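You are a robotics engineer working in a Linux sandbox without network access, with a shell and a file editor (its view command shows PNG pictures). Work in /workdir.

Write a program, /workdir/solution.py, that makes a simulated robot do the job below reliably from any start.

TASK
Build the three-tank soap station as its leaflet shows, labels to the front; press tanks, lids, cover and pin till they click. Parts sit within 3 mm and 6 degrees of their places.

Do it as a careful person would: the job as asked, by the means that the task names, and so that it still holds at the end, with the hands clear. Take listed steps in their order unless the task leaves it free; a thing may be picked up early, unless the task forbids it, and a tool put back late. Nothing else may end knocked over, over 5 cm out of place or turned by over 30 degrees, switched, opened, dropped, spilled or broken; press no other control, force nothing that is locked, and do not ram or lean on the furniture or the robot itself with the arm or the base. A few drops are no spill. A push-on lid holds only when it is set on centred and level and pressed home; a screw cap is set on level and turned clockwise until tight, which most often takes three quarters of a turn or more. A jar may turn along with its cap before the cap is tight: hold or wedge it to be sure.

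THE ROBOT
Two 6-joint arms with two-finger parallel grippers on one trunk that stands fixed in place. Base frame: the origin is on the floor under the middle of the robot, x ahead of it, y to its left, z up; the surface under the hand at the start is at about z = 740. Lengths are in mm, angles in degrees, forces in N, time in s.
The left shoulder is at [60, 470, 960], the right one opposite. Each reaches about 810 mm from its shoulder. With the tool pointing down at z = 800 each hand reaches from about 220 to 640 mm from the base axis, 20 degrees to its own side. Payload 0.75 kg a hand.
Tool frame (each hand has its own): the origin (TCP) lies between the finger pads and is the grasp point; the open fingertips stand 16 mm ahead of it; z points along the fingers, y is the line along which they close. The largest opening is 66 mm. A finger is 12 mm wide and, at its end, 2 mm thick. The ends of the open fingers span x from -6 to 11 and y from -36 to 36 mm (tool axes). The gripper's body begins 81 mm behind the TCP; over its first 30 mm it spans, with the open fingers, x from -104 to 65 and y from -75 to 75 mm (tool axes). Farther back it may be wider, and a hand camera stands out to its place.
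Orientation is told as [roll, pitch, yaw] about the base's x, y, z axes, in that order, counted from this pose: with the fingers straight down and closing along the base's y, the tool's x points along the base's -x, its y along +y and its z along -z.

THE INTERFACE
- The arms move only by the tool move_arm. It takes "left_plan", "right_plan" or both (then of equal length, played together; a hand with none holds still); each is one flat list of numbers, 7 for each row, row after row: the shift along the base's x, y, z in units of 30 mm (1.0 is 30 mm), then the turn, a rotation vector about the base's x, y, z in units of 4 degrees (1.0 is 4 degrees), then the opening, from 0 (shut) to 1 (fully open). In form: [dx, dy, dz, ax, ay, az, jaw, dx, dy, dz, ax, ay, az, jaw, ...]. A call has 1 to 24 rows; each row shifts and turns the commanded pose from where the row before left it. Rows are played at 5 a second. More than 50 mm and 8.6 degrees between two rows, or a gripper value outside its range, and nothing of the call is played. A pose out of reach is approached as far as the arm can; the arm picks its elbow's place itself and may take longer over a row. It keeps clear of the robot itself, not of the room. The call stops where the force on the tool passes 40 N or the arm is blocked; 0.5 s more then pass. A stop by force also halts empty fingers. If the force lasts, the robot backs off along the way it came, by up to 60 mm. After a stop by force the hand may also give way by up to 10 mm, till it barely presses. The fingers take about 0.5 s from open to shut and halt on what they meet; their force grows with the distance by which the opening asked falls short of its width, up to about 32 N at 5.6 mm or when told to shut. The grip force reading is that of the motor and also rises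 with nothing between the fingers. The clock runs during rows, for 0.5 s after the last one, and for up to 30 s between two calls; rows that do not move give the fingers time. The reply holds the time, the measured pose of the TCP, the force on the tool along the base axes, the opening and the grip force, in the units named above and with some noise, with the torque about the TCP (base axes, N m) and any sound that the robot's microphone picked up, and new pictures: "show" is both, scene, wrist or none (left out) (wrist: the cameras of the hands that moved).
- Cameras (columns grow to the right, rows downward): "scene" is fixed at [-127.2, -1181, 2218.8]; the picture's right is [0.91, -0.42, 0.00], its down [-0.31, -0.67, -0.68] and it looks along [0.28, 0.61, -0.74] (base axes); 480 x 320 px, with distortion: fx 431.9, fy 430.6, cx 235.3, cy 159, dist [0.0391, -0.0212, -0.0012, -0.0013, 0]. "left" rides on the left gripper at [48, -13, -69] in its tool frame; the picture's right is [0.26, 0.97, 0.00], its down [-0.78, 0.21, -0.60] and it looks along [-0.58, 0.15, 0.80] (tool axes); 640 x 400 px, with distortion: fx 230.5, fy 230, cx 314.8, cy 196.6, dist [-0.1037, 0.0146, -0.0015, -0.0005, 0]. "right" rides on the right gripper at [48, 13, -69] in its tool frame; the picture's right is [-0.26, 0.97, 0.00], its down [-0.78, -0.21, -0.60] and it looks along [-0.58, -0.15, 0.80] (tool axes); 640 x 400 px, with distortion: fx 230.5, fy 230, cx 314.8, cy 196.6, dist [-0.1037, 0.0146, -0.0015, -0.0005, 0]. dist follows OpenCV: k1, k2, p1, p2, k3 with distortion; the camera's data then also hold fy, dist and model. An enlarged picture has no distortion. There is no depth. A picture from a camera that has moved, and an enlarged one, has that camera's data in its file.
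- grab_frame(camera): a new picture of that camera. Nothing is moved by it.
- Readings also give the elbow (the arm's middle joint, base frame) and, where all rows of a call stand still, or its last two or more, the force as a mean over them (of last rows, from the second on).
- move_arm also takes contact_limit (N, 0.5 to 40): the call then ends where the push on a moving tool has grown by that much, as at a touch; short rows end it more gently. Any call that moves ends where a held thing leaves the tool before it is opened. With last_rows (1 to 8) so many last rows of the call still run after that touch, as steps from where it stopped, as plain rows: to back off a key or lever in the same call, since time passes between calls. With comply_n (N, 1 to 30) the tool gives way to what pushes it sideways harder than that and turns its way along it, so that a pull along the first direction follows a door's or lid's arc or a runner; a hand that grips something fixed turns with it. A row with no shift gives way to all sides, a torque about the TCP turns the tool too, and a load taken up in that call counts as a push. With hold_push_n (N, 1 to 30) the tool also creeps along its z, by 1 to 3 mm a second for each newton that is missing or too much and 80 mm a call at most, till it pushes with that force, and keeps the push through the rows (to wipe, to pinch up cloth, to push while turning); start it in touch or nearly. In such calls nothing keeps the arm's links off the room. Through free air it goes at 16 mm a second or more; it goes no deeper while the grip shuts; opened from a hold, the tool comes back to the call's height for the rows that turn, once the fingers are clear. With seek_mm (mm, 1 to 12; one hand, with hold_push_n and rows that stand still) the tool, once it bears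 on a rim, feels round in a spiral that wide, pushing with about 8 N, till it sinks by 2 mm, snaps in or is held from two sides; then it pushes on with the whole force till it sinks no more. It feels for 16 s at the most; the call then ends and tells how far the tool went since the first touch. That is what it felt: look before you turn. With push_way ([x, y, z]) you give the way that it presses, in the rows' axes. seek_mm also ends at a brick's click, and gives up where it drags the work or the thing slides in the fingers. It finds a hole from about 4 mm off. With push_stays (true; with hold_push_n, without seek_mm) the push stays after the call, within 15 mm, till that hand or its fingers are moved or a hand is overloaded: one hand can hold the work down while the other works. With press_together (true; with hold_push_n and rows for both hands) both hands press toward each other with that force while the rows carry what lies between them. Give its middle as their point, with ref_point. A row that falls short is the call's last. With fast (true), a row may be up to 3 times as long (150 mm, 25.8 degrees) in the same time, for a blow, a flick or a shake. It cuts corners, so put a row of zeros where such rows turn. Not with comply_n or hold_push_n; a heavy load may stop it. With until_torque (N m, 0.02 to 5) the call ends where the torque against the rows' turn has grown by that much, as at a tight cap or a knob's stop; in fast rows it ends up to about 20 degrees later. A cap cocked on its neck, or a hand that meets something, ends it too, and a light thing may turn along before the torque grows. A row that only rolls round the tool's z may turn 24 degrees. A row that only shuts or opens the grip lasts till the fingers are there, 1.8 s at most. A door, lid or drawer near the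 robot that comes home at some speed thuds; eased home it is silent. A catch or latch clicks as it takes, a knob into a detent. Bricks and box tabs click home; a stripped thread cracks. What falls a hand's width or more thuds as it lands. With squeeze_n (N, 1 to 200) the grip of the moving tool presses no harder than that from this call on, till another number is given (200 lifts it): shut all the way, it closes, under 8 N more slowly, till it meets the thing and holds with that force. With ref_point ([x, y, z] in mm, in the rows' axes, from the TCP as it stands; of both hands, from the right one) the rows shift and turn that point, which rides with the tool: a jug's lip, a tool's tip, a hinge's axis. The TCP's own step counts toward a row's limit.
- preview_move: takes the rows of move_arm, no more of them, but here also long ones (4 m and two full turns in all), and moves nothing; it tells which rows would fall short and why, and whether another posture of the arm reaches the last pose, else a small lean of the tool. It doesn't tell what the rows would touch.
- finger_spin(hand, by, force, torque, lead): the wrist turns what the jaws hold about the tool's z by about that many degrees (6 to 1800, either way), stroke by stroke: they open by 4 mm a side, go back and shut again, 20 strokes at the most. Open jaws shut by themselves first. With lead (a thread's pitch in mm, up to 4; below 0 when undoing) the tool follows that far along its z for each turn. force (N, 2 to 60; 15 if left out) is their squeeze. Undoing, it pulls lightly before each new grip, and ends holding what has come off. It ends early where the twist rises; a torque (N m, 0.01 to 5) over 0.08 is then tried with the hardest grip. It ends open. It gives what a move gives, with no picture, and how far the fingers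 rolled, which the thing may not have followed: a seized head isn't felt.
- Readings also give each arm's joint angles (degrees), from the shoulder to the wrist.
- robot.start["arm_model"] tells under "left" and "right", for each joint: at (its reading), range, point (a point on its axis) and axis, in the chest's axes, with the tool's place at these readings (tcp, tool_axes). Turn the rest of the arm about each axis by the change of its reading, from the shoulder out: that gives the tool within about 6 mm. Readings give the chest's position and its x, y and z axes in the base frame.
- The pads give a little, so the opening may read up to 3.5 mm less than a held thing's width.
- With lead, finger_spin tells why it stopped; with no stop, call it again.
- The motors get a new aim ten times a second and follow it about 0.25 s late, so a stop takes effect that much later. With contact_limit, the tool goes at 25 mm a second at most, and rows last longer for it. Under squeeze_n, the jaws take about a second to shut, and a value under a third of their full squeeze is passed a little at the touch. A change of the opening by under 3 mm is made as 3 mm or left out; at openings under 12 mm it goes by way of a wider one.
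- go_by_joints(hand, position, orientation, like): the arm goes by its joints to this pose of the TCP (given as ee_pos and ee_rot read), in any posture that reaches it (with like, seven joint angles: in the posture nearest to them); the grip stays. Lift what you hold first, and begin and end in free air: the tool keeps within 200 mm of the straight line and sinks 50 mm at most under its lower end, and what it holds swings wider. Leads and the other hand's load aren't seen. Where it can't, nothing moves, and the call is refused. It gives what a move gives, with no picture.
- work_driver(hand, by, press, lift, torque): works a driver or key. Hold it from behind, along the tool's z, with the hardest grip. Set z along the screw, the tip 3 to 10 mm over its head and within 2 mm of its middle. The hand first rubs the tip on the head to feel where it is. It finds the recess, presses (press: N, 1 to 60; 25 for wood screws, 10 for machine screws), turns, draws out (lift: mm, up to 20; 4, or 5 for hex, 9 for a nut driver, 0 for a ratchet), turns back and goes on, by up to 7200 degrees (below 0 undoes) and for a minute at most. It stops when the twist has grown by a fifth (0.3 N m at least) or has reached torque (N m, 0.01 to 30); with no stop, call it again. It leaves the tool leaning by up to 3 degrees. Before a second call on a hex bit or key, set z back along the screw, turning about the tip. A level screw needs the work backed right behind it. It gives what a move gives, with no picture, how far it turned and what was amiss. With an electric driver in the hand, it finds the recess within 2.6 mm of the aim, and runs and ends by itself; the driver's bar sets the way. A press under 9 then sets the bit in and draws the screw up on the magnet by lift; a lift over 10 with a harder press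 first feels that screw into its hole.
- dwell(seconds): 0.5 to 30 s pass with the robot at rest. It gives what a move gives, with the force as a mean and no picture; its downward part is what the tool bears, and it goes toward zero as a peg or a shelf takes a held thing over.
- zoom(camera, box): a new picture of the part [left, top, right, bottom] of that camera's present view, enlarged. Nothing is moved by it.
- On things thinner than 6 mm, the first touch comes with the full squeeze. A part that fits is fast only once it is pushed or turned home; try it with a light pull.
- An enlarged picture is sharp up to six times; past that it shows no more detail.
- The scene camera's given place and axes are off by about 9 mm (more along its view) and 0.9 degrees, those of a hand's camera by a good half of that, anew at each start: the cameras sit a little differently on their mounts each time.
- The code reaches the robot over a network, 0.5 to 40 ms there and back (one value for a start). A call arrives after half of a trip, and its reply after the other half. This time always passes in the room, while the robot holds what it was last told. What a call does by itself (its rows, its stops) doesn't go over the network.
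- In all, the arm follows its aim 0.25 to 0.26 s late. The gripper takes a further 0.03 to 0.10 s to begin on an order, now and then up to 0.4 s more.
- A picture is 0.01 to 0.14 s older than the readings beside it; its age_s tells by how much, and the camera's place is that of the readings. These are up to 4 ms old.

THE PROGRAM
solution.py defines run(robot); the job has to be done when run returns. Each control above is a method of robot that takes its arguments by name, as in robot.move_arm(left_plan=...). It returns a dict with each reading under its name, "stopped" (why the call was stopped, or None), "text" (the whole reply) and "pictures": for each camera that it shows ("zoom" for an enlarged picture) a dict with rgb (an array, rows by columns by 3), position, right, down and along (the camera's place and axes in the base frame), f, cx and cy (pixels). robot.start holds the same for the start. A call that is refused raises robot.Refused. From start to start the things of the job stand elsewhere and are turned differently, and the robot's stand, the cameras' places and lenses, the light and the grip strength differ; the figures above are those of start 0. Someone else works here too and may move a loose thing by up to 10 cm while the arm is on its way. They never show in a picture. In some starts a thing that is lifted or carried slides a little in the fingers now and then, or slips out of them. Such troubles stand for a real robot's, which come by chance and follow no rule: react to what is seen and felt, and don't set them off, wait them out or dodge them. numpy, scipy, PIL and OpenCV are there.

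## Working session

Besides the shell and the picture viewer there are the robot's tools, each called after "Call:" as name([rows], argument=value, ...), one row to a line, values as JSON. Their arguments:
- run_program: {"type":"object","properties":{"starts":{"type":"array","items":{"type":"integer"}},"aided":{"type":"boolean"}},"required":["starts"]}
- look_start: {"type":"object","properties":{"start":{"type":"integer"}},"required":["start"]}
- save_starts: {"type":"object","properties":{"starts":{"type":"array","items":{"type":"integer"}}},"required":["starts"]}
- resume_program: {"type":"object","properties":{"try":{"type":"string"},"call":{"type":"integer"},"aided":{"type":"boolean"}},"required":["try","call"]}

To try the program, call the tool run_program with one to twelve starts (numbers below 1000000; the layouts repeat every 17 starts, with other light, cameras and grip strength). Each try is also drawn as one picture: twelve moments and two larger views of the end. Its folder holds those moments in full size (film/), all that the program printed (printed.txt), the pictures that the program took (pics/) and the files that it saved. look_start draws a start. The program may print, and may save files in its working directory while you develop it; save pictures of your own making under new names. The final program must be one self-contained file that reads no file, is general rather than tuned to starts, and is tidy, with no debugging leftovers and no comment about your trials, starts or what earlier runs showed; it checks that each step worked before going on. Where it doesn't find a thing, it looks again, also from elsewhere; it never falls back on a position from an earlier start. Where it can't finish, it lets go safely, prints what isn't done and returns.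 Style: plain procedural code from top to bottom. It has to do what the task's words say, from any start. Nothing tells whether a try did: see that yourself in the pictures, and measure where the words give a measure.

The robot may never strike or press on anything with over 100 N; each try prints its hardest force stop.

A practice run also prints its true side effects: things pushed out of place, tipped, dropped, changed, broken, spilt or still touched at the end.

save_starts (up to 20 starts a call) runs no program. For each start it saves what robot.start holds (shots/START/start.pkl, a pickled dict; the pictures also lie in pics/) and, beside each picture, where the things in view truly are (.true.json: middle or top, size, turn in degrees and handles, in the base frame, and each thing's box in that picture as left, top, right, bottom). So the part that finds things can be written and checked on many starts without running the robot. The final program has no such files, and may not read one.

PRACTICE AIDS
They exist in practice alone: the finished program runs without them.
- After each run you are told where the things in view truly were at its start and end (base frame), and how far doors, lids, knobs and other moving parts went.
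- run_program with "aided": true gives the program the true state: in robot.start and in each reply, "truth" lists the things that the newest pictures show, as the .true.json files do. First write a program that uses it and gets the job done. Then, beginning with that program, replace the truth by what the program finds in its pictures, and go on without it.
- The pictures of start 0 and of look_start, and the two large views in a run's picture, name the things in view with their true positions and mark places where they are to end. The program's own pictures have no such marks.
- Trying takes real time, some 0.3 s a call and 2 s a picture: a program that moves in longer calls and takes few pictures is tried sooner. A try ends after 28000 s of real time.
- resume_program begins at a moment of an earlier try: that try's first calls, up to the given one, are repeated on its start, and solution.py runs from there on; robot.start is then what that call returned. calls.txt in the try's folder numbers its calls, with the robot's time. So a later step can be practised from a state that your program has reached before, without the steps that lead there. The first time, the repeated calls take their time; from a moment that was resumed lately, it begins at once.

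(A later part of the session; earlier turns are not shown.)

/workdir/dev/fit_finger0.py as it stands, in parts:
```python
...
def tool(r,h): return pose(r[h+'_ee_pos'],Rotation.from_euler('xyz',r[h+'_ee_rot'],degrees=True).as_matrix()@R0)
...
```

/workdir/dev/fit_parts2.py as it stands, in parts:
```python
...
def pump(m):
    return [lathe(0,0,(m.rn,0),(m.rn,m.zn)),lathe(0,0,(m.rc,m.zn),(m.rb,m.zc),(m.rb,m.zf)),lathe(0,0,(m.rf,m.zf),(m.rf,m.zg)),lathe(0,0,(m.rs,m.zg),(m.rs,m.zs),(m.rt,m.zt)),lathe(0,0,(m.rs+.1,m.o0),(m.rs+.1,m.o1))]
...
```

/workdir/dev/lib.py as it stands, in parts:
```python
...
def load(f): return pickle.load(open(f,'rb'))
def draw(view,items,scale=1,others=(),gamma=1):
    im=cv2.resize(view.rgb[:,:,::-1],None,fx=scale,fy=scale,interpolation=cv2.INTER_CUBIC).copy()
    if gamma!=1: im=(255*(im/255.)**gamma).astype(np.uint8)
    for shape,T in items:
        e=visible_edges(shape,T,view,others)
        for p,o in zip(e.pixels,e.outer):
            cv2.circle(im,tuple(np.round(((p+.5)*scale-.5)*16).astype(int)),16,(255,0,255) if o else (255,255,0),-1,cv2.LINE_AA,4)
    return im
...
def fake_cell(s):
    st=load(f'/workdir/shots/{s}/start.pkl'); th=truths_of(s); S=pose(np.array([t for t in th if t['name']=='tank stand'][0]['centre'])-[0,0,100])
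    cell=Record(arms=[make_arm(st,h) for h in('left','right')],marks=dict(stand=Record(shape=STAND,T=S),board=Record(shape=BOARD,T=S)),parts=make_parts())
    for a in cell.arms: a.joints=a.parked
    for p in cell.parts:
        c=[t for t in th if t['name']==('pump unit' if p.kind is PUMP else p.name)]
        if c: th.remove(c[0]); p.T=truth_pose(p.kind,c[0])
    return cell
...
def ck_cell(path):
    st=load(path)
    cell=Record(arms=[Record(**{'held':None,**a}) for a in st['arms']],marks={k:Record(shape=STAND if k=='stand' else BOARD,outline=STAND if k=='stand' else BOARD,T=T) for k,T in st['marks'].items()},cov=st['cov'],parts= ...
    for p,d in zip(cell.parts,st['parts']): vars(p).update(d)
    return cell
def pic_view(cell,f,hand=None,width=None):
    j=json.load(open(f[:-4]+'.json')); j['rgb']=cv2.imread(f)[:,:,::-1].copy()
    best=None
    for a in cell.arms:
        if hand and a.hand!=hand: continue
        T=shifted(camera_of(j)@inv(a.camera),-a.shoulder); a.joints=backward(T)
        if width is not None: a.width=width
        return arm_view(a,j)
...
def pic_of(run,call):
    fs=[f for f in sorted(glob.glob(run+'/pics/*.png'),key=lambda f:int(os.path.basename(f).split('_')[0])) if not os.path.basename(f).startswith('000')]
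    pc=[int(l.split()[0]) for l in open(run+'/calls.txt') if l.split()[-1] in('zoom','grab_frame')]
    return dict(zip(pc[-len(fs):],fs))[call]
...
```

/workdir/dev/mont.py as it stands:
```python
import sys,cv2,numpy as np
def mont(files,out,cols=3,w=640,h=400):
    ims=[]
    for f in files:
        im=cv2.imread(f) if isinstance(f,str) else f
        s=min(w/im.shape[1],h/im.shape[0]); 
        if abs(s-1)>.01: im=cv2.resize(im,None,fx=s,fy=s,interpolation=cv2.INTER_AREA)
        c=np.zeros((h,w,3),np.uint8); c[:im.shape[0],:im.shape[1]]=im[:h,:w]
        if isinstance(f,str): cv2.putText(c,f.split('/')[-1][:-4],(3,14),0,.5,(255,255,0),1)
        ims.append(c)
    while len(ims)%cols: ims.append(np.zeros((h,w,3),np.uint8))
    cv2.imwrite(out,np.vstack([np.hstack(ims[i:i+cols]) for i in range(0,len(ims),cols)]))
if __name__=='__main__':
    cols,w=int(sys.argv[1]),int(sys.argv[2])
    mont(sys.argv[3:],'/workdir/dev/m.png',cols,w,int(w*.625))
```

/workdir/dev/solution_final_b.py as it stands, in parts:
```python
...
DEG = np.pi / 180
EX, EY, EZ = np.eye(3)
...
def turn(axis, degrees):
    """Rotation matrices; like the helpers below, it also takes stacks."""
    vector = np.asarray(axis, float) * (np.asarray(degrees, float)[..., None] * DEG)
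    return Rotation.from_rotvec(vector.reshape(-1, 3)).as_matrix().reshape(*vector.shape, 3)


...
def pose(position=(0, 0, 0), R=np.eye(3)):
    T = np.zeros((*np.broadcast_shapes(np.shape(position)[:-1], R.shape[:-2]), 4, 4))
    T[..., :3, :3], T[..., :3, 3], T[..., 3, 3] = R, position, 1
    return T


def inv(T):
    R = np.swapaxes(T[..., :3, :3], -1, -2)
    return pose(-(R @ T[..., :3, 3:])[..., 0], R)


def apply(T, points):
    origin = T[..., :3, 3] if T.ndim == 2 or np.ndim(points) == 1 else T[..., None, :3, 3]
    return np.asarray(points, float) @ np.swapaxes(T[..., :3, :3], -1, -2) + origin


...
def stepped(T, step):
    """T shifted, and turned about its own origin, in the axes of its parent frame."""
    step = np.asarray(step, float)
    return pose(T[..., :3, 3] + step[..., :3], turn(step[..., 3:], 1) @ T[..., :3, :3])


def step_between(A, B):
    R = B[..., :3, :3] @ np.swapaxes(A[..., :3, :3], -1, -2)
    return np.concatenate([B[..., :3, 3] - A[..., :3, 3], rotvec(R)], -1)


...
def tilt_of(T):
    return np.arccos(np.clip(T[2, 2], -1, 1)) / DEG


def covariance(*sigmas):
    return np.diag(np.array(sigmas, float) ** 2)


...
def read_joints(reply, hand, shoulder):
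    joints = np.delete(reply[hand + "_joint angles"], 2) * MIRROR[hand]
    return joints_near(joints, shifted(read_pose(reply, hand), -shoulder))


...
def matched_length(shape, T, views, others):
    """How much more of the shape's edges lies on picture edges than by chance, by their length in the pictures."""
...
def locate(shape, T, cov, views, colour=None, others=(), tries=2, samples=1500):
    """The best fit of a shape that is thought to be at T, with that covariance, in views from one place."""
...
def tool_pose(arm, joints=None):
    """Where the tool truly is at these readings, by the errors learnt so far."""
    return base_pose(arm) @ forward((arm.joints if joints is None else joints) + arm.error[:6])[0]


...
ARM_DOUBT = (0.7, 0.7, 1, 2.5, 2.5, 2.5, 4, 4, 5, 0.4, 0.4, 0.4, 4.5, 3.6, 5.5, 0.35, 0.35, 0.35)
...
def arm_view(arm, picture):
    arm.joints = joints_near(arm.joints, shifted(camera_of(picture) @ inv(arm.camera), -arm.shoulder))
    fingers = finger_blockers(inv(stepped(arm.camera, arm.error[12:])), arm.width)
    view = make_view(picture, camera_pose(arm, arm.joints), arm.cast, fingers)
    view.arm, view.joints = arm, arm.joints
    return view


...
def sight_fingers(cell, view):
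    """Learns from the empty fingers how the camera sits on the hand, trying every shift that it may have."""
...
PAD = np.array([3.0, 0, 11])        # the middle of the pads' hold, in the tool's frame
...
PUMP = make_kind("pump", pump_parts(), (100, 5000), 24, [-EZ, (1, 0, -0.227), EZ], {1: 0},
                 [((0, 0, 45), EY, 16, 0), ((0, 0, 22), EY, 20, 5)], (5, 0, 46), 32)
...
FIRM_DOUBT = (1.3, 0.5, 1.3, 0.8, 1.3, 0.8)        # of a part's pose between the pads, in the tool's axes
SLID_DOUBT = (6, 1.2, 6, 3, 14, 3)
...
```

```bash
cd /workdir && export OMP_NUM_THREADS=1 OPENBLAS_NUM_THREADS=1 && cat > dev/t_77.py <<'E'
exec(open('/workdir/dev/lib.py').read())
st=load('/workdir/shots/77/start.pkl'); P='/workdir/runs/044_start77/pics/'
cell=fake_cell(77); cell.cov=covariance(*ARM_DOUBT,*ARM_DOUBT,*[0]*6)
for a in cell.arms: a.joints=read_joints(st,a.hand,a.shoulder); print(sight_fingers(cell,arm_view(a,st['pictures'][a.hand])),a.error[12:])
arm=cell.arms[1]; pump=cell.parts[3]
def V(n,w): return pic_view(cell,glob.glob(P+'%03d_*.png'%n)[0],'right',w)
v=V(352,15); tool=tool_pose(arm,v.joints)
best=None
for g,w in zip(PUMP.grips.T,PUMP.grips.width):
    if w!=16: continue
    T=tool@inv(g)
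    if tilt_of(T)>25: continue
    f=locate(pump.shape,T,covariance(2,2,2,3,3,3),[v]); print(round(tilt_of(T)),f.score,f.count,f.worth)
    if best is None or f.worth>best.worth: best=f
gripped=inv(tool)@best.T; print(gripped,tilt_of(best.T))
ims=[draw(v,[(pump.shape,best.T)],gamma=.7)]
for ns in ((356,357),(370,371),(374,375)):
    vs=[V(n,15) for n in ns]; tool=tool_pose(arm,vs[0].joints); T=tool@gripped
    spread=np.kron(np.eye(2),tool[:3,:3]); spread[:3,3:]=np.cross(tool[:3,:3].T,T[:3,3]-apply(tool,PAD)).T*DEG
    for d in (FIRM_DOUBT,SLID_DOUBT):
        f=locate(pump.shape,T,spread@covariance(*d)@spread.T,vs,None,(),3); print(ns,d,round(f.score,2),f.count,round(f.worth,1),step_between(gripped,inv(tool)@f.T))
    ims.append(draw(vs[1],[(pump.shape,f.T)],gamma=.7))
    fs=[]
    for a in range(-60,61,15):
        piv=pose(PAD); G=piv@pose(R=turn(EY,a))@inv(piv)@gripped; T=tool@G
        spread=np.kron(np.eye(2),tool[:3,:3]); spread[:3,3:]=np.cross(tool[:3,:3].T,T[:3,3]-apply(tool,PAD)).T*DEG
        f=locate(pump.shape,T,spread@covariance(*SLID_DOUBT)@spread.T,vs,None,(),3); fs.append(f)
        print('   ',a,round(f.score,2),f.count,round(f.worth,1),round(matched_length(pump.shape,f.matched,vs,()),1),step_between(gripped,inv(tool)@f.T),apply(inv(tool)@f.T,(0,0,45))-apply(gripped,(0,0,45)))
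    ims.append(draw(vs[1],[(pump.shape,max(fs,key=lambda f:f.worth).T)],gamma=.7))
mont(ims,'/workdir/dev/m.png',3,640,400)
E
python3 dev/t_77.py
```

```text
fingers left 0.54 541 [ 0.37  0.31 -3.73  0.21  0.64 -0.09]
True [ 1.03 -0.13 -3.32  0.18 -0.54 -0.08]
fingers right 0.54 443 [ 1.96 -2.61  6.14 -0.12  0.05  0.51]
True [ 1.88  2.89  6.13 -0.11 -0.03  0.42]
17 0.09553506815103503 166 -23.98117868692818
23 0.16937944843843913 153 -10.804944388918813
19 0.1314100212360576 164 -17.808756517286554
15 0.14585861974803419 164 -15.439186361322392
17 0.0955350681510384 166 -23.98117868692762
23 0.16937944843847147 153 -10.804944388913864
19 0.13422748406872764 164 -17.346692612728667
15 0.14585861974802877 164 -15.43918636132328
[[ 0.97 -0.01  0.25 -5.38]
 [-0.01 -1.    0.    0.34]
 [ 0.25 -0.   -0.97 56.  ]
 [ 0.    0.    0.    1.  ]] 26.58523943089642
(356, 357) (1.3, 0.5, 1.3, 0.8, 1.3, 0.8) 0.18 304 -17.0 [-1.65 -0.52 -0.34  0.02 -1.24 -0.19]
(356, 357) (6, 1.2, 6, 3, 14, 3) 0.34 193 18.6 [-12.55  -2.61   1.82   3.22 -14.66   2.34]
    -60 0.28 298 12.5 4.7 [-17.58  -0.71  -2.74  -0.06 -26.06   1.07] [ 0.44 -0.36  6.57]
    -45 0.18 250 -15.1 -65.3 [-27.54   0.32 -19.16   0.2  -42.38   0.22] [-1.05  0.55 -0.27]
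    -30 0.2 279 -11.3 -51.9 [-26.96  -3.9   -4.69   3.39 -33.16   0.8 ] [-4.95 -1.33  8.56]
    -15 0.45 212 44.9 217.8 [-13.93  -0.47   0.27   0.15 -17.96   0.02] [-1.02 -0.36  5.82]
    0 0.34 193 18.6 73.5 [-12.55  -2.61   1.82   3.22 -14.66   2.34] [-1.95  0.41  6.13]
    15 0.33 194 17.4 60.4 [-12.7   -2.62   1.95   3.16 -14.83   2.48] [-1.98  0.39  6.32]
    30 0.2 281 -12.3 -91.3 [-5.   -4.61 -0.25  4.93  8.72  0.55] [-11.75  -0.74  -1.26]
    45 0.2 279 -12.2 -95.9 [-4.99 -4.68  0.22  4.96  9.19  0.21] [-12.1   -0.82  -0.82]
    60 0.19 288 -14.9 -76.5 [ 10.49   0.98 -10.53  -0.85  27.1    0.27] [-10.59   0.32 -10.8 ]
(370, 371) (1.3, 0.5, 1.3, 0.8, 1.3, 0.8) 0.16 317 -24.6 [-1.12 -0.68 -0.75  0.15 -0.39 -0.07]
(370, 371) (6, 1.2, 6, 3, 14, 3) 0.34 202 20.4 [-13.74  -1.3    0.68   1.16 -17.29   0.89]
    -60 0.14 243 -23.1 -108.9 [-33.23   2.76 -34.32  -1.48 -62.13  -0.47] [-0.6   1.74 -1.27]
    -45 0.19 244 -11.5 -65.9 [-28.82  -0.08 -19.12   0.79 -44.32   0.83] [-1.52  0.79  1.05]
    -30 0.19 248 -12.1 -50.9 [-27.46  -2.32  -8.68   2.13 -36.16   0.49] [-3.88 -0.73  6.3 ]
    -15 0.45 214 45.8 226.0 [-13.87  -0.51   0.12   0.17 -17.95  -0.07] [-0.97 -0.41  5.66]
    0 0.34 202 20.4 75.9 [-13.74  -1.3    0.68   1.16 -17.29   0.89] [-1.29 -0.19  5.97]
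    15 0.2 242 -9.5 -110.9 [-10.83  -2.37  -5.72   3.05  -2.63   2.88] [-8.92  0.54 -5.09]
    30 0.17 334 -21.9 -92.9 [18.98 -4.12  2.37  5.73 31.23  0.14] [-5.2   0.31  3.15]
    45 0.14 319 -32.0 -139.4 [ 47.63  -3.58 -27.5    3.78  77.02  -1.63] [-3.4  -0.59 -4.43]
    60 0.17 295 -19.5 -95.5 [ 13.9    1.97 -17.12  -1.79  31.57   0.84] [-10.57   0.56 -16.46]
(374, 375) (1.3, 0.5, 1.3, 0.8, 1.3, 0.8) 0.22 287 -4.7 [-3.61 -0.15  1.43  0.2  -1.26  0.11]
(374, 375) (6, 1.2, 6, 3, 14, 3) 0.5 225 58.0 [-13.84  -0.49   0.4    0.36 -17.81  -0.63]
    -60 0.17 249 -16.9 -71.1 [-32.3    0.11 -27.43   1.03 -56.21   0.76] [-1.    1.08  1.16]
    -45 0.19 250 -12.9 -65.6 [-32.01   0.04 -20.58   0.15 -48.61   0.82] [-3.05  0.52  2.53]
    -30 0.23 264 -3.3 -35.7 [-24.5   -8.89  -1.53   7.95 -28.74   2.75] [-5.13 -2.46  9.6 ]
    -15 0.5 219 56.2 225.5 [-13.84  -0.48   0.31   0.2  -17.87  -0.26] [-0.99 -0.41  5.82]
    0 0.5 225 58.0 230.4 [-13.84  -0.49   0.4    0.36 -17.81  -0.63] [-1.03 -0.42  5.88]
    15 0.18 256 -14.8 -104.3 [-11.56  -3.72  -0.19   3.97  -0.49   1.4 ] [-11.23  -0.42   0.03]
    30 0.11 370 -46.4 -166.1 [ 25.68  -1.8  -15.51   2.04  48.95  -0.43] [-11.    -0.21  -8.89]
    45 0.16 319 -25.6 -135.4 [ 43.22   0.47 -27.4   -0.32  76.26  -1.08] [-7.61  0.57 -4.94]
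    60 0.17 347 -25.1 -125.7 [ 42.54  -0.74 -26.02   0.51  76.57   0.47] [-8.4  -0.54 -3.34]
```

View /workdir/dev/m.png

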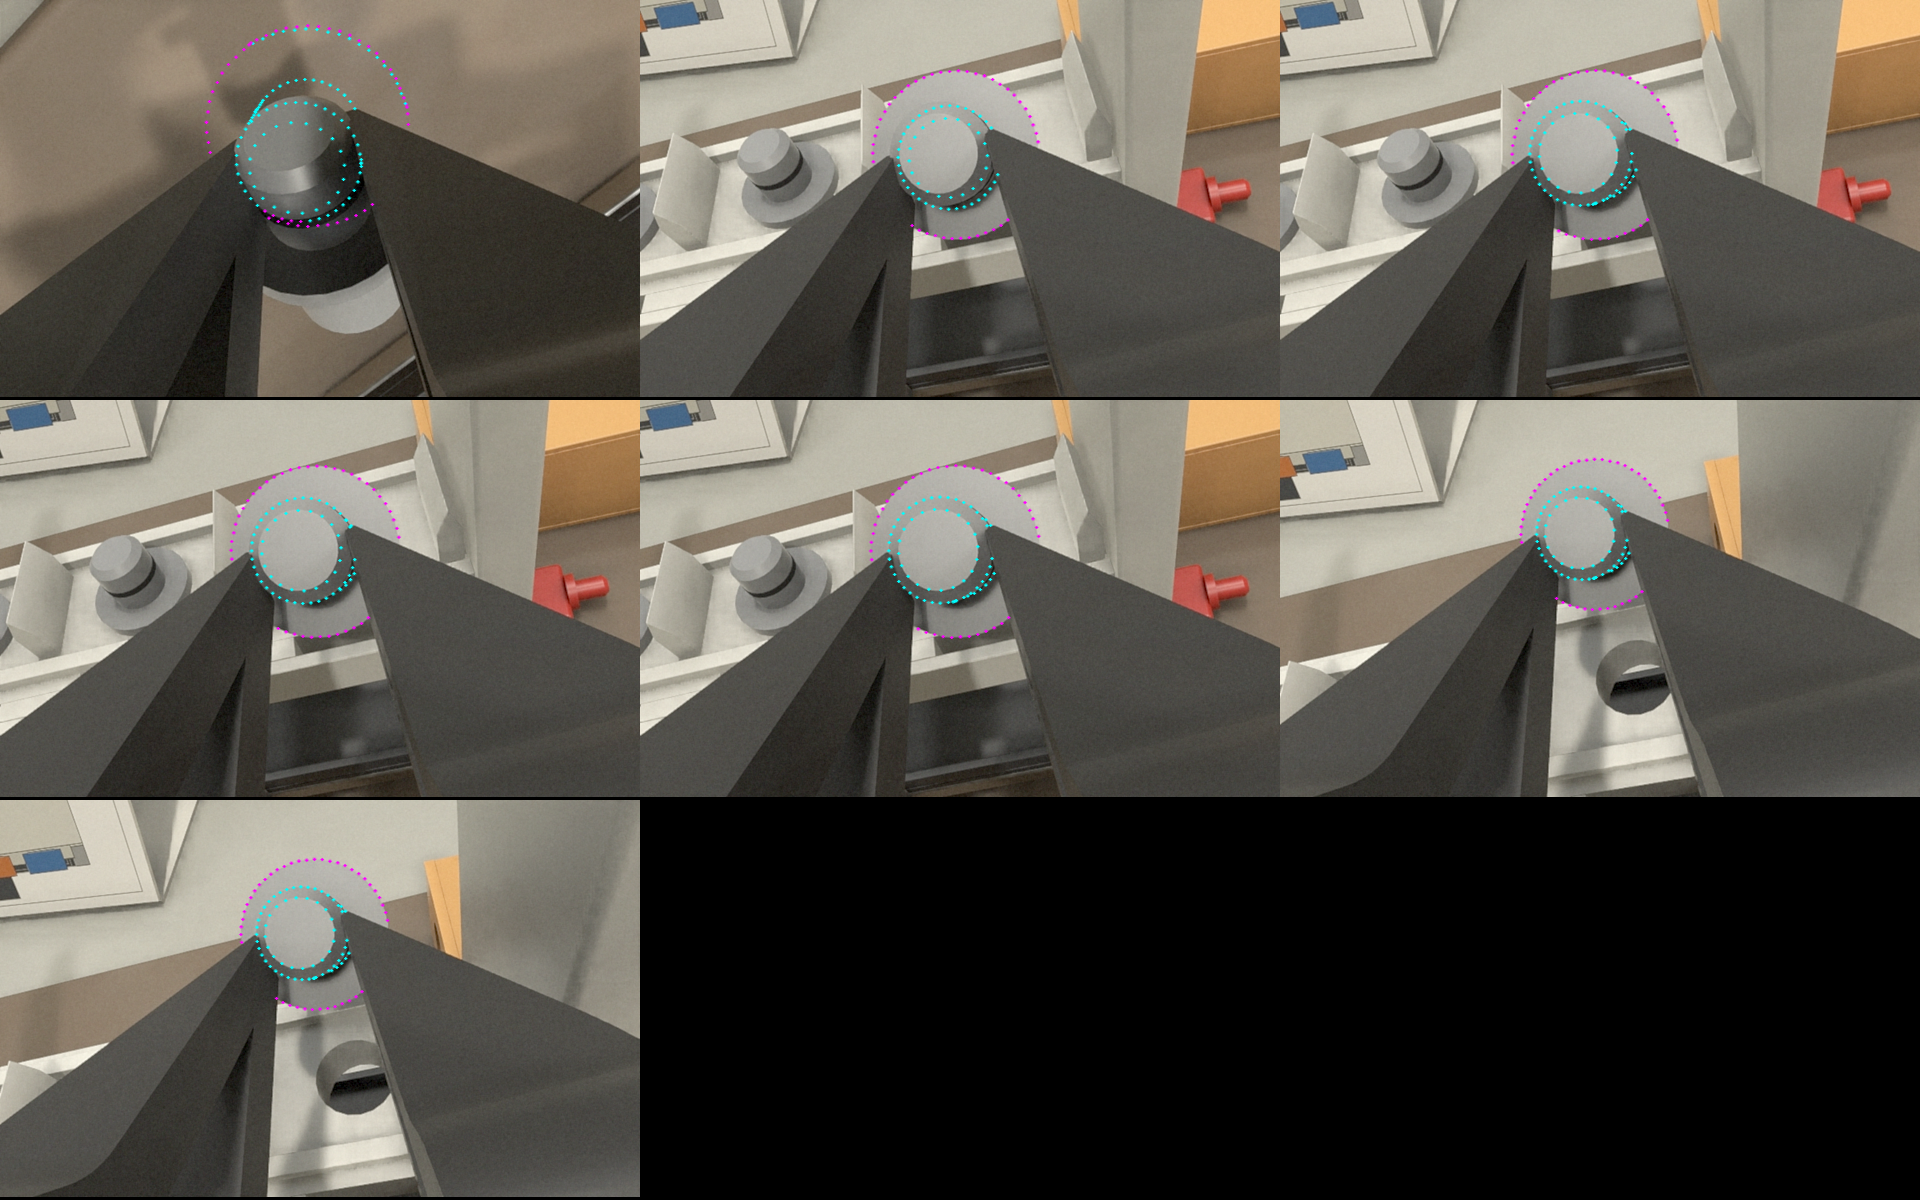

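```bash
cd /workdir && export OMP_NUM_THREADS=1 OPENBLAS_NUM_THREADS=1 && sed -i 's/    if tilt_of(T)>25: continue//; s/; print(round(tilt_of(T)),f.score,f.count,f.worth)//; s/range(-60,61,15)/range(-75,76,25)/' dev/t_77.py && python3 dev/t_77.py
```

```text
fingers left 0.54 541 [ 0.37  0.31 -3.73  0.21  0.64 -0.09]
True [ 1.03 -0.13 -3.32  0.18 -0.54 -0.08]
fingers right 0.54 443 [ 1.96 -2.61  6.14 -0.12  0.05  0.51]
True [ 1.88  2.89  6.13 -0.11 -0.03  0.42]
[[ -0.34  -0.01   0.94 -38.38]
 [ -0.01   1.     0.01  -0.39]
 [ -0.94  -0.    -0.34  27.15]
 [  0.     0.     0.     1.  ]] 78.79606034027235
(356, 357) (1.3, 0.5, 1.3, 0.8, 1.3, 0.8) 0.19 240 -11.6 [0.6  0.8  2.94 0.02 0.78 0.04]
(356, 357) (6, 1.2, 6, 3, 14, 3) 0.18 247 -14.9 [0.14 0.42 3.82 0.22 0.87 0.64]
    -75 0.14 364 -34.7 -126.3 [ 24.36   1.46 -39.99   0.91 -84.95  -1.84] [ 0.85 -0.01 16.05]
    -50 0.17 261 -19.5 -64.6 [  3.93   0.33 -37.35   0.22 -45.19   0.32] [ 2.2   0.56 -2.82]
    -25 0.22 277 -4.2 -82.2 [-3.07 -2.96 29.59 -0.69 25.95  2.75] [-14.04  -1.45  12.58]
    0 0.18 247 -14.9 -60.7 [0.14 0.42 3.82 0.22 0.87 0.64] [-0.1   0.95  3.18]
    25 0.19 278 -13.2 -70.5 [-1.5  -2.5  16.34  1.99  7.5   0.81] [-3.86 -1.29 10.98]
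    50 0.19 249 -12.4 -101.6 [21.27 -2.17 25.26  2.63 53.48  2.43] [-8.13  0.53 -2.53]
    75 0.19 286 -13.0 -99.2 [27.6  -3.71 28.73  3.45 64.3   2.9 ] [-10.12  -0.36  -0.68]
(370, 371) (1.3, 0.5, 1.3, 0.8, 1.3, 0.8) 0.16 250 -20.1 [ 0.54  0.89  1.96 -0.08  0.22 -0.05]
(370, 371) (6, 1.2, 6, 3, 14, 3) 0.2 253 -10.4 [ 2.09 -3.26  8.5   3.5   7.55  4.61]
    -75 0.14 219 -22.9 -93.2 [ 16.49   1.95 -56.19   0.42 -70.89   0.69] [ 2.35  2.35 -5.95]
    -50 0.16 275 -22.5 -73.9 [  4.02  -0.56 -38.75   0.12 -45.8    1.56] [ 2.06  0.63 -3.79]
    -25 0.21 269 -7.7 -77.2 [-3.4  -2.76 28.6  -0.6  26.19  2.44] [-14.5   -1.42  11.47]
    0 0.2 253 -10.4 -88.0 [ 2.09 -3.26  8.5   3.5   7.55  4.61] [-0.47  1.15  3.23]
    25 0.19 251 -12.4 -58.1 [ 3.01 -0.13 10.9  -0.68 11.26  1.58] [-0.8   0.77  2.91]
    50 0.2 242 -8.8 -106.7 [21.58 -2.1  23.05  2.87 52.7   2.75] [-7.24  0.91 -4.54]
    75 0.17 288 -19.1 -86.3 [41.79  1.63 21.   -1.57 81.67 -0.97] [-9.46  0.29 -7.91]
(374, 375) (1.3, 0.5, 1.3, 0.8, 1.3, 0.8) 0.18 244 -15.8 [ 0.61  0.58  1.49 -0.    0.05  0.11]
(374, 375) (6, 1.2, 6, 3, 14, 3) 0.18 244 -15.0 [ 0.77  0.99  1.46  0.01 -0.01  0.57]
    -75 0.17 274 -18.8 -71.2 [ 12.64   0.21 -48.38   0.49 -64.59   0.76] [ 2.17  0.69 -1.45]
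    -50 0.25 231 2.7 6.7 [-28.8    6.01 -13.92   4.07  -9.33  -4.2 ] [-26.95   3.66  -6.91]
    -25 0.14 250 -24.3 -91.0 [-8.2  -0.27  1.64  2.23  7.83  0.38] [-10.67   0.71  -3.95]
    0 0.18 244 -15.0 -76.0 [ 0.77  0.99  1.46  0.01 -0.01  0.57] [0.77 1.42 1.46]
    25 0.2 298 -11.3 -93.0 [23.96 -4.07 34.41  2.88 60.93  3.27] [-11.16  -0.84   5.34]
    50 0.19 276 -13.4 -59.6 [31.94 -1.4  31.78  3.25 60.32  1.28] [-2.64  1.08  2.75]
    75 0.18 302 -16.9 -70.3 [36.21 -1.94 33.96  2.59 68.17  3.25] [-4.56  1.02  4.3 ]
```

View /workdir/dev/m.png

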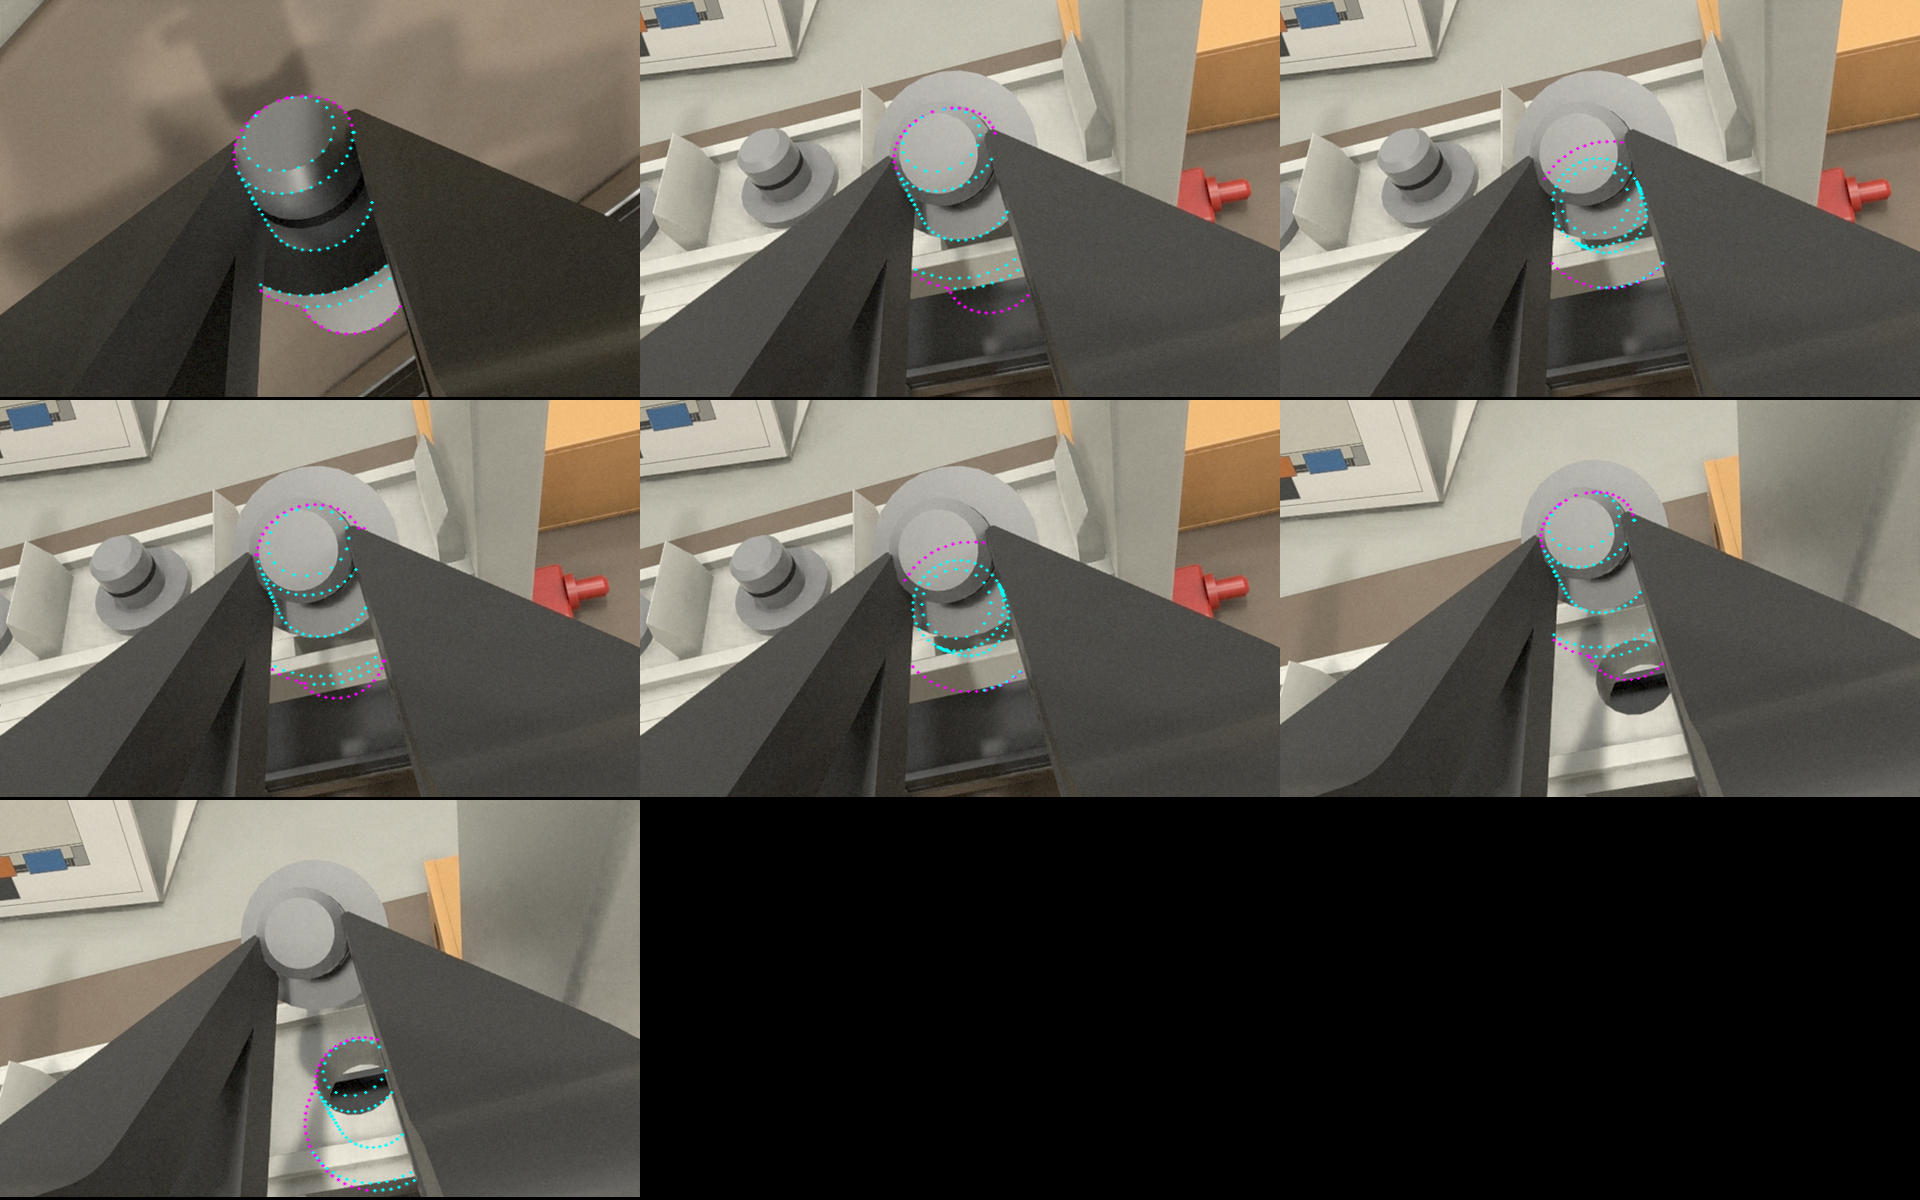

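```bash
cd /workdir && cat dev/t_slid.py; sed -n '/^def find_stand/,/^# ---/p' src/60_find.py | head -30; grep -h -B3 -A6 "not seen in the hand" runs/03[0-8]*/printed.txt | grep "not seen in" | sort | uniq -c; python3 - <<'E'
import glob,re
n=0;bad=[]
for f in sorted(glob.glob('/workdir/runs/03[3-8]*/log.txt')):
    L=open(f).read().split('\n')
    for i,l in enumerate(L):
        m=re.match(r'(\d+) load (.*?) (0\.\d+) (\d+) \[.*?\] (0\.\d+)',l)
        if m:
            n+=1
            if max(float(m[3]),float(m[5]))<0.3 and ('pump' in l or 'cover' in l or 'pan' in l) or max(float(m[3]),float(m[5]))<0.25 or int(m[4])<30: bad.append((f.split('/')[3],m[1],m[2],m[3],m[4],m[5]))
print(n,len(bad))
for b in bad: print(*b)
E
```

```text
exec(open('/workdir/dev/lib.py').read())
import re
def note(*a): pass
def length_worth(shape,T,views,others):
    tot=0;n=0
    for view in views:
        e=visible_edges(shape,T,view,others)
        if len(e.index)<4: continue
        e.offsets,e.merits=edge_candidates(e,5,None)
        w=match_edges(e,apply(T,e.points),1.0)[1]; tot+=e.stretch@(w-.24); n+=e.stretch.sum()
    return tot,n
def decide(part,arm,views,T,others):
    tool=tool_pose(arm,views[0].joints)
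    spread=np.kron(np.eye(2),tool[:3,:3]); spread[:3,3:]=np.cross(tool[:3,:3].T,T[:3,3]-apply(tool,PAD)).T*DEG
    doubts=[spread@covariance(*d)@spread.T for d in (FIRM_DOUBT,SLID_DOUBT)]
    firm,slid=(locate(part.shape,T,d,views,part.tint,others,3) for d in doubts)
    r1=(slid.worth-max(firm.worth,0)-2)/max(slid.count,1)
    same=same_pose(part.kind,firm.matched,slid.matched,2,4)
    bl=[fit_pose(part.shape,f.matched,views,np.linalg.inv(doubts[0]),None,others,(4,)) for f in (firm,slid)]
    lw=[length_worth(part.shape,f.matched,views,others) for f in bl]
    return firm,slid,r1,same,(bl[1].worth-bl[0].worth)/max(bl[1].count,1),(lw[1][0]-lw[0][0])/max(lw[1][1],1),spread
rng=np.random.default_rng(0); out=[]
for run in sys.argv[2:]:
    L=open(run+'/log.txt').read().splitlines(); cks=sorted(glob.glob(run+'/ck_*.pkl'))
    kinds={int(l.split()[0]):l.split()[-1] for l in open(run+'/calls.txt')}
    for a,b in zip(cks,cks[1:]):
        lo,hi=int(a[-8:-4]),int(b[-8:-4]); S=[l for l in L if l.split()[0].isdigit() and lo<int(l.split()[0])<=hi]
        k=[i for i,l in enumerate(S) if ' take ' in l]
        if not k: continue
        S=S[k[-1]:]; loads=[l for l in S if ' load ' in l]
        if not loads: continue
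        cell=ck_cell(b); hand=[l for l in S if ' lag ' in l][0].split()[2]; arm=cell.arms[hand=='right']
        name=re.match(r'\d+ load (.*?) [\d.]+ \d+ \[',loads[0])[1]; part=[p for p in cell.parts if p.name==name][0]
        part.T=None; width=float([l for l in S if ' width ' in l][0].split()[2]); g=arm.gripped; good=arm.in_hand
        if any('SLID' in l for l in loads):
            if (run[-2:],name)!=('42','gel tank'): continue
            g=pose(g[:3,3]-[-13.6,-0.5,-2.5],turn(np.array([0,-7.5,1.1]),1).T@g[:3,:3]); good=stepped(g,[2.6,-.2,.2,0,1.8,.5])
        for l in loads:
            c=int(l.split()[0])
            try: views=[pic_view(cell,pic_of(run,x),hand,width) for x in ([c-1,c] if kinds[c-1]=='grab_frame' and kinds[c]=='zoom' else [c])]
            except KeyError: continue
            tool=tool_pose(arm,views[0].joints); others=[]
            for sim in (0,1):
                T=tool@g
                if sim:
                    s=np.r_[rng.normal(size=3)*[4,0,4],0,rng.normal()*8,0]; P=pose(PAD); T=tool@stepped(P,s)@inv(P)@g
                firm,slid,r1,same,r2,r3,_=decide(part,arm,views,T,others)
                err=[max(np.linalg.norm(apply(f.T,part.shape.corners)-apply(tool@good,part.shape.corners),axis=1)) for f in (firm,slid)]
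                out.append((run[-11:],c,name,sim,same,firm.score,slid.score,r1,r2,r3,*err))
    pickle.dump(out,open(sys.argv[1],'wb'))
def find_stand(cell):
    """Looks down on the stand from on high, in case it has been moved."""
    stand, board = cell.marks["stand"], cell.marks["board"]
    for arm, slant in itertools.product(sorted(cell.arms, key=lambda arm: arm.held is not None), (-0.7, -0.2)):
        toward = (slant, 0.4 * arm.side, 1)
        if not look_from(cell, arm, apply(stand.T, (0, 0, 80)), toward, 340, [stand, *cell.parts], 0):
            continue
        views = [photograph(cell, arm)]
        sight_mark(cell, "board", views, blockers_for(cell, arm, board))
        loose = blockers_for(cell, arm, stand, *[part for part in cell.parts if part.fitted])
        fits = [locate(stand.outline, stand.T, covariance(8, 8, 1, 0.3, 0.3, 3), views, others=loose)]
        if fits[0].score < 0.42:
            fits += [locate(stand.outline, shifted(stand.T, (x, y, 0)), covariance(22, 22, 1, 0.3, 0.3, 10), views,
                            others=loose, samples=4000) for x in range(-90, 91, 45) for y in range(-90, 91, 45)]
        fit = max(fits, key=lambda fit: fit.worth)
        note("find stand", round(fits[0].score, 2), round(fit.score, 2), fit.count, step_between(stand.T, fit.T))
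        if fit.worth > 0.05 * fit.count + 25:
            move_mark(cell, "stand", stepped(stand.T, ON_PLANE @ ON_PLANE.T @ step_between(stand.T, fit.T)))
            doubt_mark(cell, "stand", 2.0, 0.7)
            sight_mark(cell, "stand", views, blockers_for(cell, arm, stand))
            return
    raise Trouble("the stand is not seen")


def silhouette(view, things, grow=0):
    """The pixels that things cover."""
    mask = np.zeros(view.size[::-1], np.uint8)
    for shape, T in things:
        for piece in shape.solids:
            pixels, depth = project(view, apply(T, piece.points))
      1 the lock pin is not seen in the hand
1250 0
```

```bash
cd /workdir && export OMP_NUM_THREADS=1 OPENBLAS_NUM_THREADS=1 && cat > dev/t_swing.py <<'E'
exec(open('/workdir/dev/lib.py').read())
import re
def note(*a): pass
def grip_doubt(tool,T,doubt):
    spread=np.kron(np.eye(2),tool[:3,:3]); spread[:3,3:]=np.cross(tool[:3,:3].T,T[:3,3]-apply(tool,PAD)).T*DEG
    return spread@covariance(*doubt)@spread.T
rng=np.random.default_rng(0); out=[]
for run in sys.argv[2:]:
    L=open(run+'/log.txt').read().splitlines(); cks=sorted(glob.glob(run+'/ck_*.pkl'))
    kinds={int(l.split()[0]):l.split()[-1] for l in open(run+'/calls.txt')}
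    for a,b in zip(cks,cks[1:]):
        lo,hi=int(a[-8:-4]),int(b[-8:-4]); S=[l for l in L if l.split()[0].isdigit() and lo<int(l.split()[0])<=hi]
        k=[i for i,l in enumerate(S) if ' take ' in l]
        if not k: continue
        S=S[k[-1]:]; loads=[l for l in S if ' load ' in l]
        if not loads or any('SLID' in l for l in loads): continue
        cell=ck_cell(b); hand=[l for l in S if ' lag ' in l][0].split()[2]; arm=cell.arms[hand=='right']
        name=re.match(r'\d+ load (.*?) [\d.]+ \d+ \[',loads[0])[1]; part=[p for p in cell.parts if p.name==name][0]
        part.T=None; width=float([l for l in S if ' width ' in l][0].split()[2]); g=arm.gripped; good=arm.in_hand
        for l in [loads[rng.integers(len(loads))]]:
            c=int(l.split()[0])
            try: views=[pic_view(cell,pic_of(run,x),hand,width) for x in ([c-1,c] if kinds[c-1]=='grab_frame' and kinds[c]=='zoom' else [c])]
            except KeyError: continue
            tool=tool_pose(arm,views[0].joints); others=[]
            def rec(f):
                err=min(max(np.linalg.norm(apply(f.T@t,part.shape.corners)-apply(tool@good,part.shape.corners),axis=1)) for t in part.kind.turns)
                return (f.score,f.count,f.worth,matched_length(part.shape,f.matched,views,others),err)
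            for sim in (0,1):
                T=tool@g; s=np.zeros(6)
                if sim:
                    s=np.r_[rng.normal(size=3)*[3.5,0,3.5],0,rng.choice([-1,1])*rng.uniform(20,55),0]; P=pose(PAD); T=tool@stepped(P,s)@inv(P)@g
                base=[rec(locate(part.shape,T,grip_doubt(tool,T,d),views,part.tint,others,3)) for d in (FIRM_DOUBT,SLID_DOUBT)]
                t0=time.process_time(); piv=tool@pose(PAD); sw=[]
                if sim or base[0][2]<0.16*base[0][1]:
                    for ang in (-60,-50,-40,-30,-20,20,30,40,50,60):
                        G=piv@pose(R=turn(EY,ang))@inv(piv)@T
                        sw.append((ang,)+rec(locate(part.shape,G,grip_doubt(tool,G,(5,0.8,5,1.5,5,1.5)),views,part.tint,others,3)))
                out.append((run[-11:],c,name,sim,s,base,sw,time.process_time()-t0))
    pickle.dump(out,open(sys.argv[1],'wb'))
E
(timeout 560 python3 dev/t_swing.py /tmp/w1.pkl runs/038_start53 runs/038_start55 runs/038_start57 runs/034_start39 runs/034_start41 > /tmp/w1.log 2>&1 &
timeout 560 python3 dev/t_swing.py /tmp/w2.pkl runs/038_start54 runs/038_start56 runs/038_start58 runs/034_start40 runs/034_start43 > /tmp/w2.log 2>&1 & wait); tail -3 /tmp/w1.log /tmp/w2.log
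cat > dev/t_swing2.py <<'E'
import pickle,numpy as np
R=pickle.load(open('/tmp/w1.pkl','rb'))+pickle.load(open('/tmp/w2.pkl','rb'))
print(len(R),'cpu',np.mean([r[7] for r in R if r[6]]))
for r in R:
    run,c,name,sim,s,base,sw,_=r
    if not sw: continue
    b=max(sw,key=lambda x:x[3])
    print(run[-2:],c,name[-10:].ljust(10),sim,'%4.0f'%s[4],' | '.join('%.2f %4d w/c %5.2f L %4.0f e %4.1f'%(x[0],x[1],x[2]/max(x[1],1),x[3],x[4]) for x in (base[0],base[1],b[1:])))
E
python3 dev/t_swing2.py | awk 'NR==1 || $0 !~ / 1  *-?[0-9]+ 0\./' | head -70
```

```text
282 cpu 1.3587137572229728
53 252 gel pump   0    0 0.40  424 w/c  0.16 L  158 e  0.0 | 0.40  424 w/c  0.16 L  159 e  0.7 | 0.40  422 w/c  0.16 L  157 e  0.5
53 903 lock pin   0    0 0.36  247 w/c  0.16 L  161 e  0.0 | 0.37  247 w/c  0.17 L  169 e  0.3 | 0.37  249 w/c  0.17 L  171 e  2.9
39 381 push plate 0    0 0.31  322 w/c  0.09 L  317 e  0.0 | 0.31  322 w/c  0.09 L  317 e  0.1 | 0.46  168 w/c  0.22 L  -14 e 16.5
56 362 push plate 0    0 0.32  322 w/c  0.10 L  358 e  0.1 | 0.32  322 w/c  0.10 L  355 e  0.3 | 0.32  322 w/c  0.10 L  352 e  0.4
58 251 gel pump   0    0 0.39  434 w/c  0.15 L  210 e  0.3 | 0.40  434 w/c  0.16 L  217 e  0.2 | 0.23  404 w/c -0.01 L    7 e 12.6
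58 737 soap lid   0    0 0.29  418 w/c  0.09 L  202 e  0.0 | 0.32  420 w/c  0.11 L  211 e  1.0 | 0.38  384 w/c  0.16 L  382 e 20.6
43 1069 lock pin   0    0 0.35  242 w/c  0.15 L  131 e  0.1 | 0.34  242 w/c  0.13 L  125 e  0.8 | 0.36  254 w/c  0.15 L  132 e  1.8tail: option used in invalid context -- 3
```

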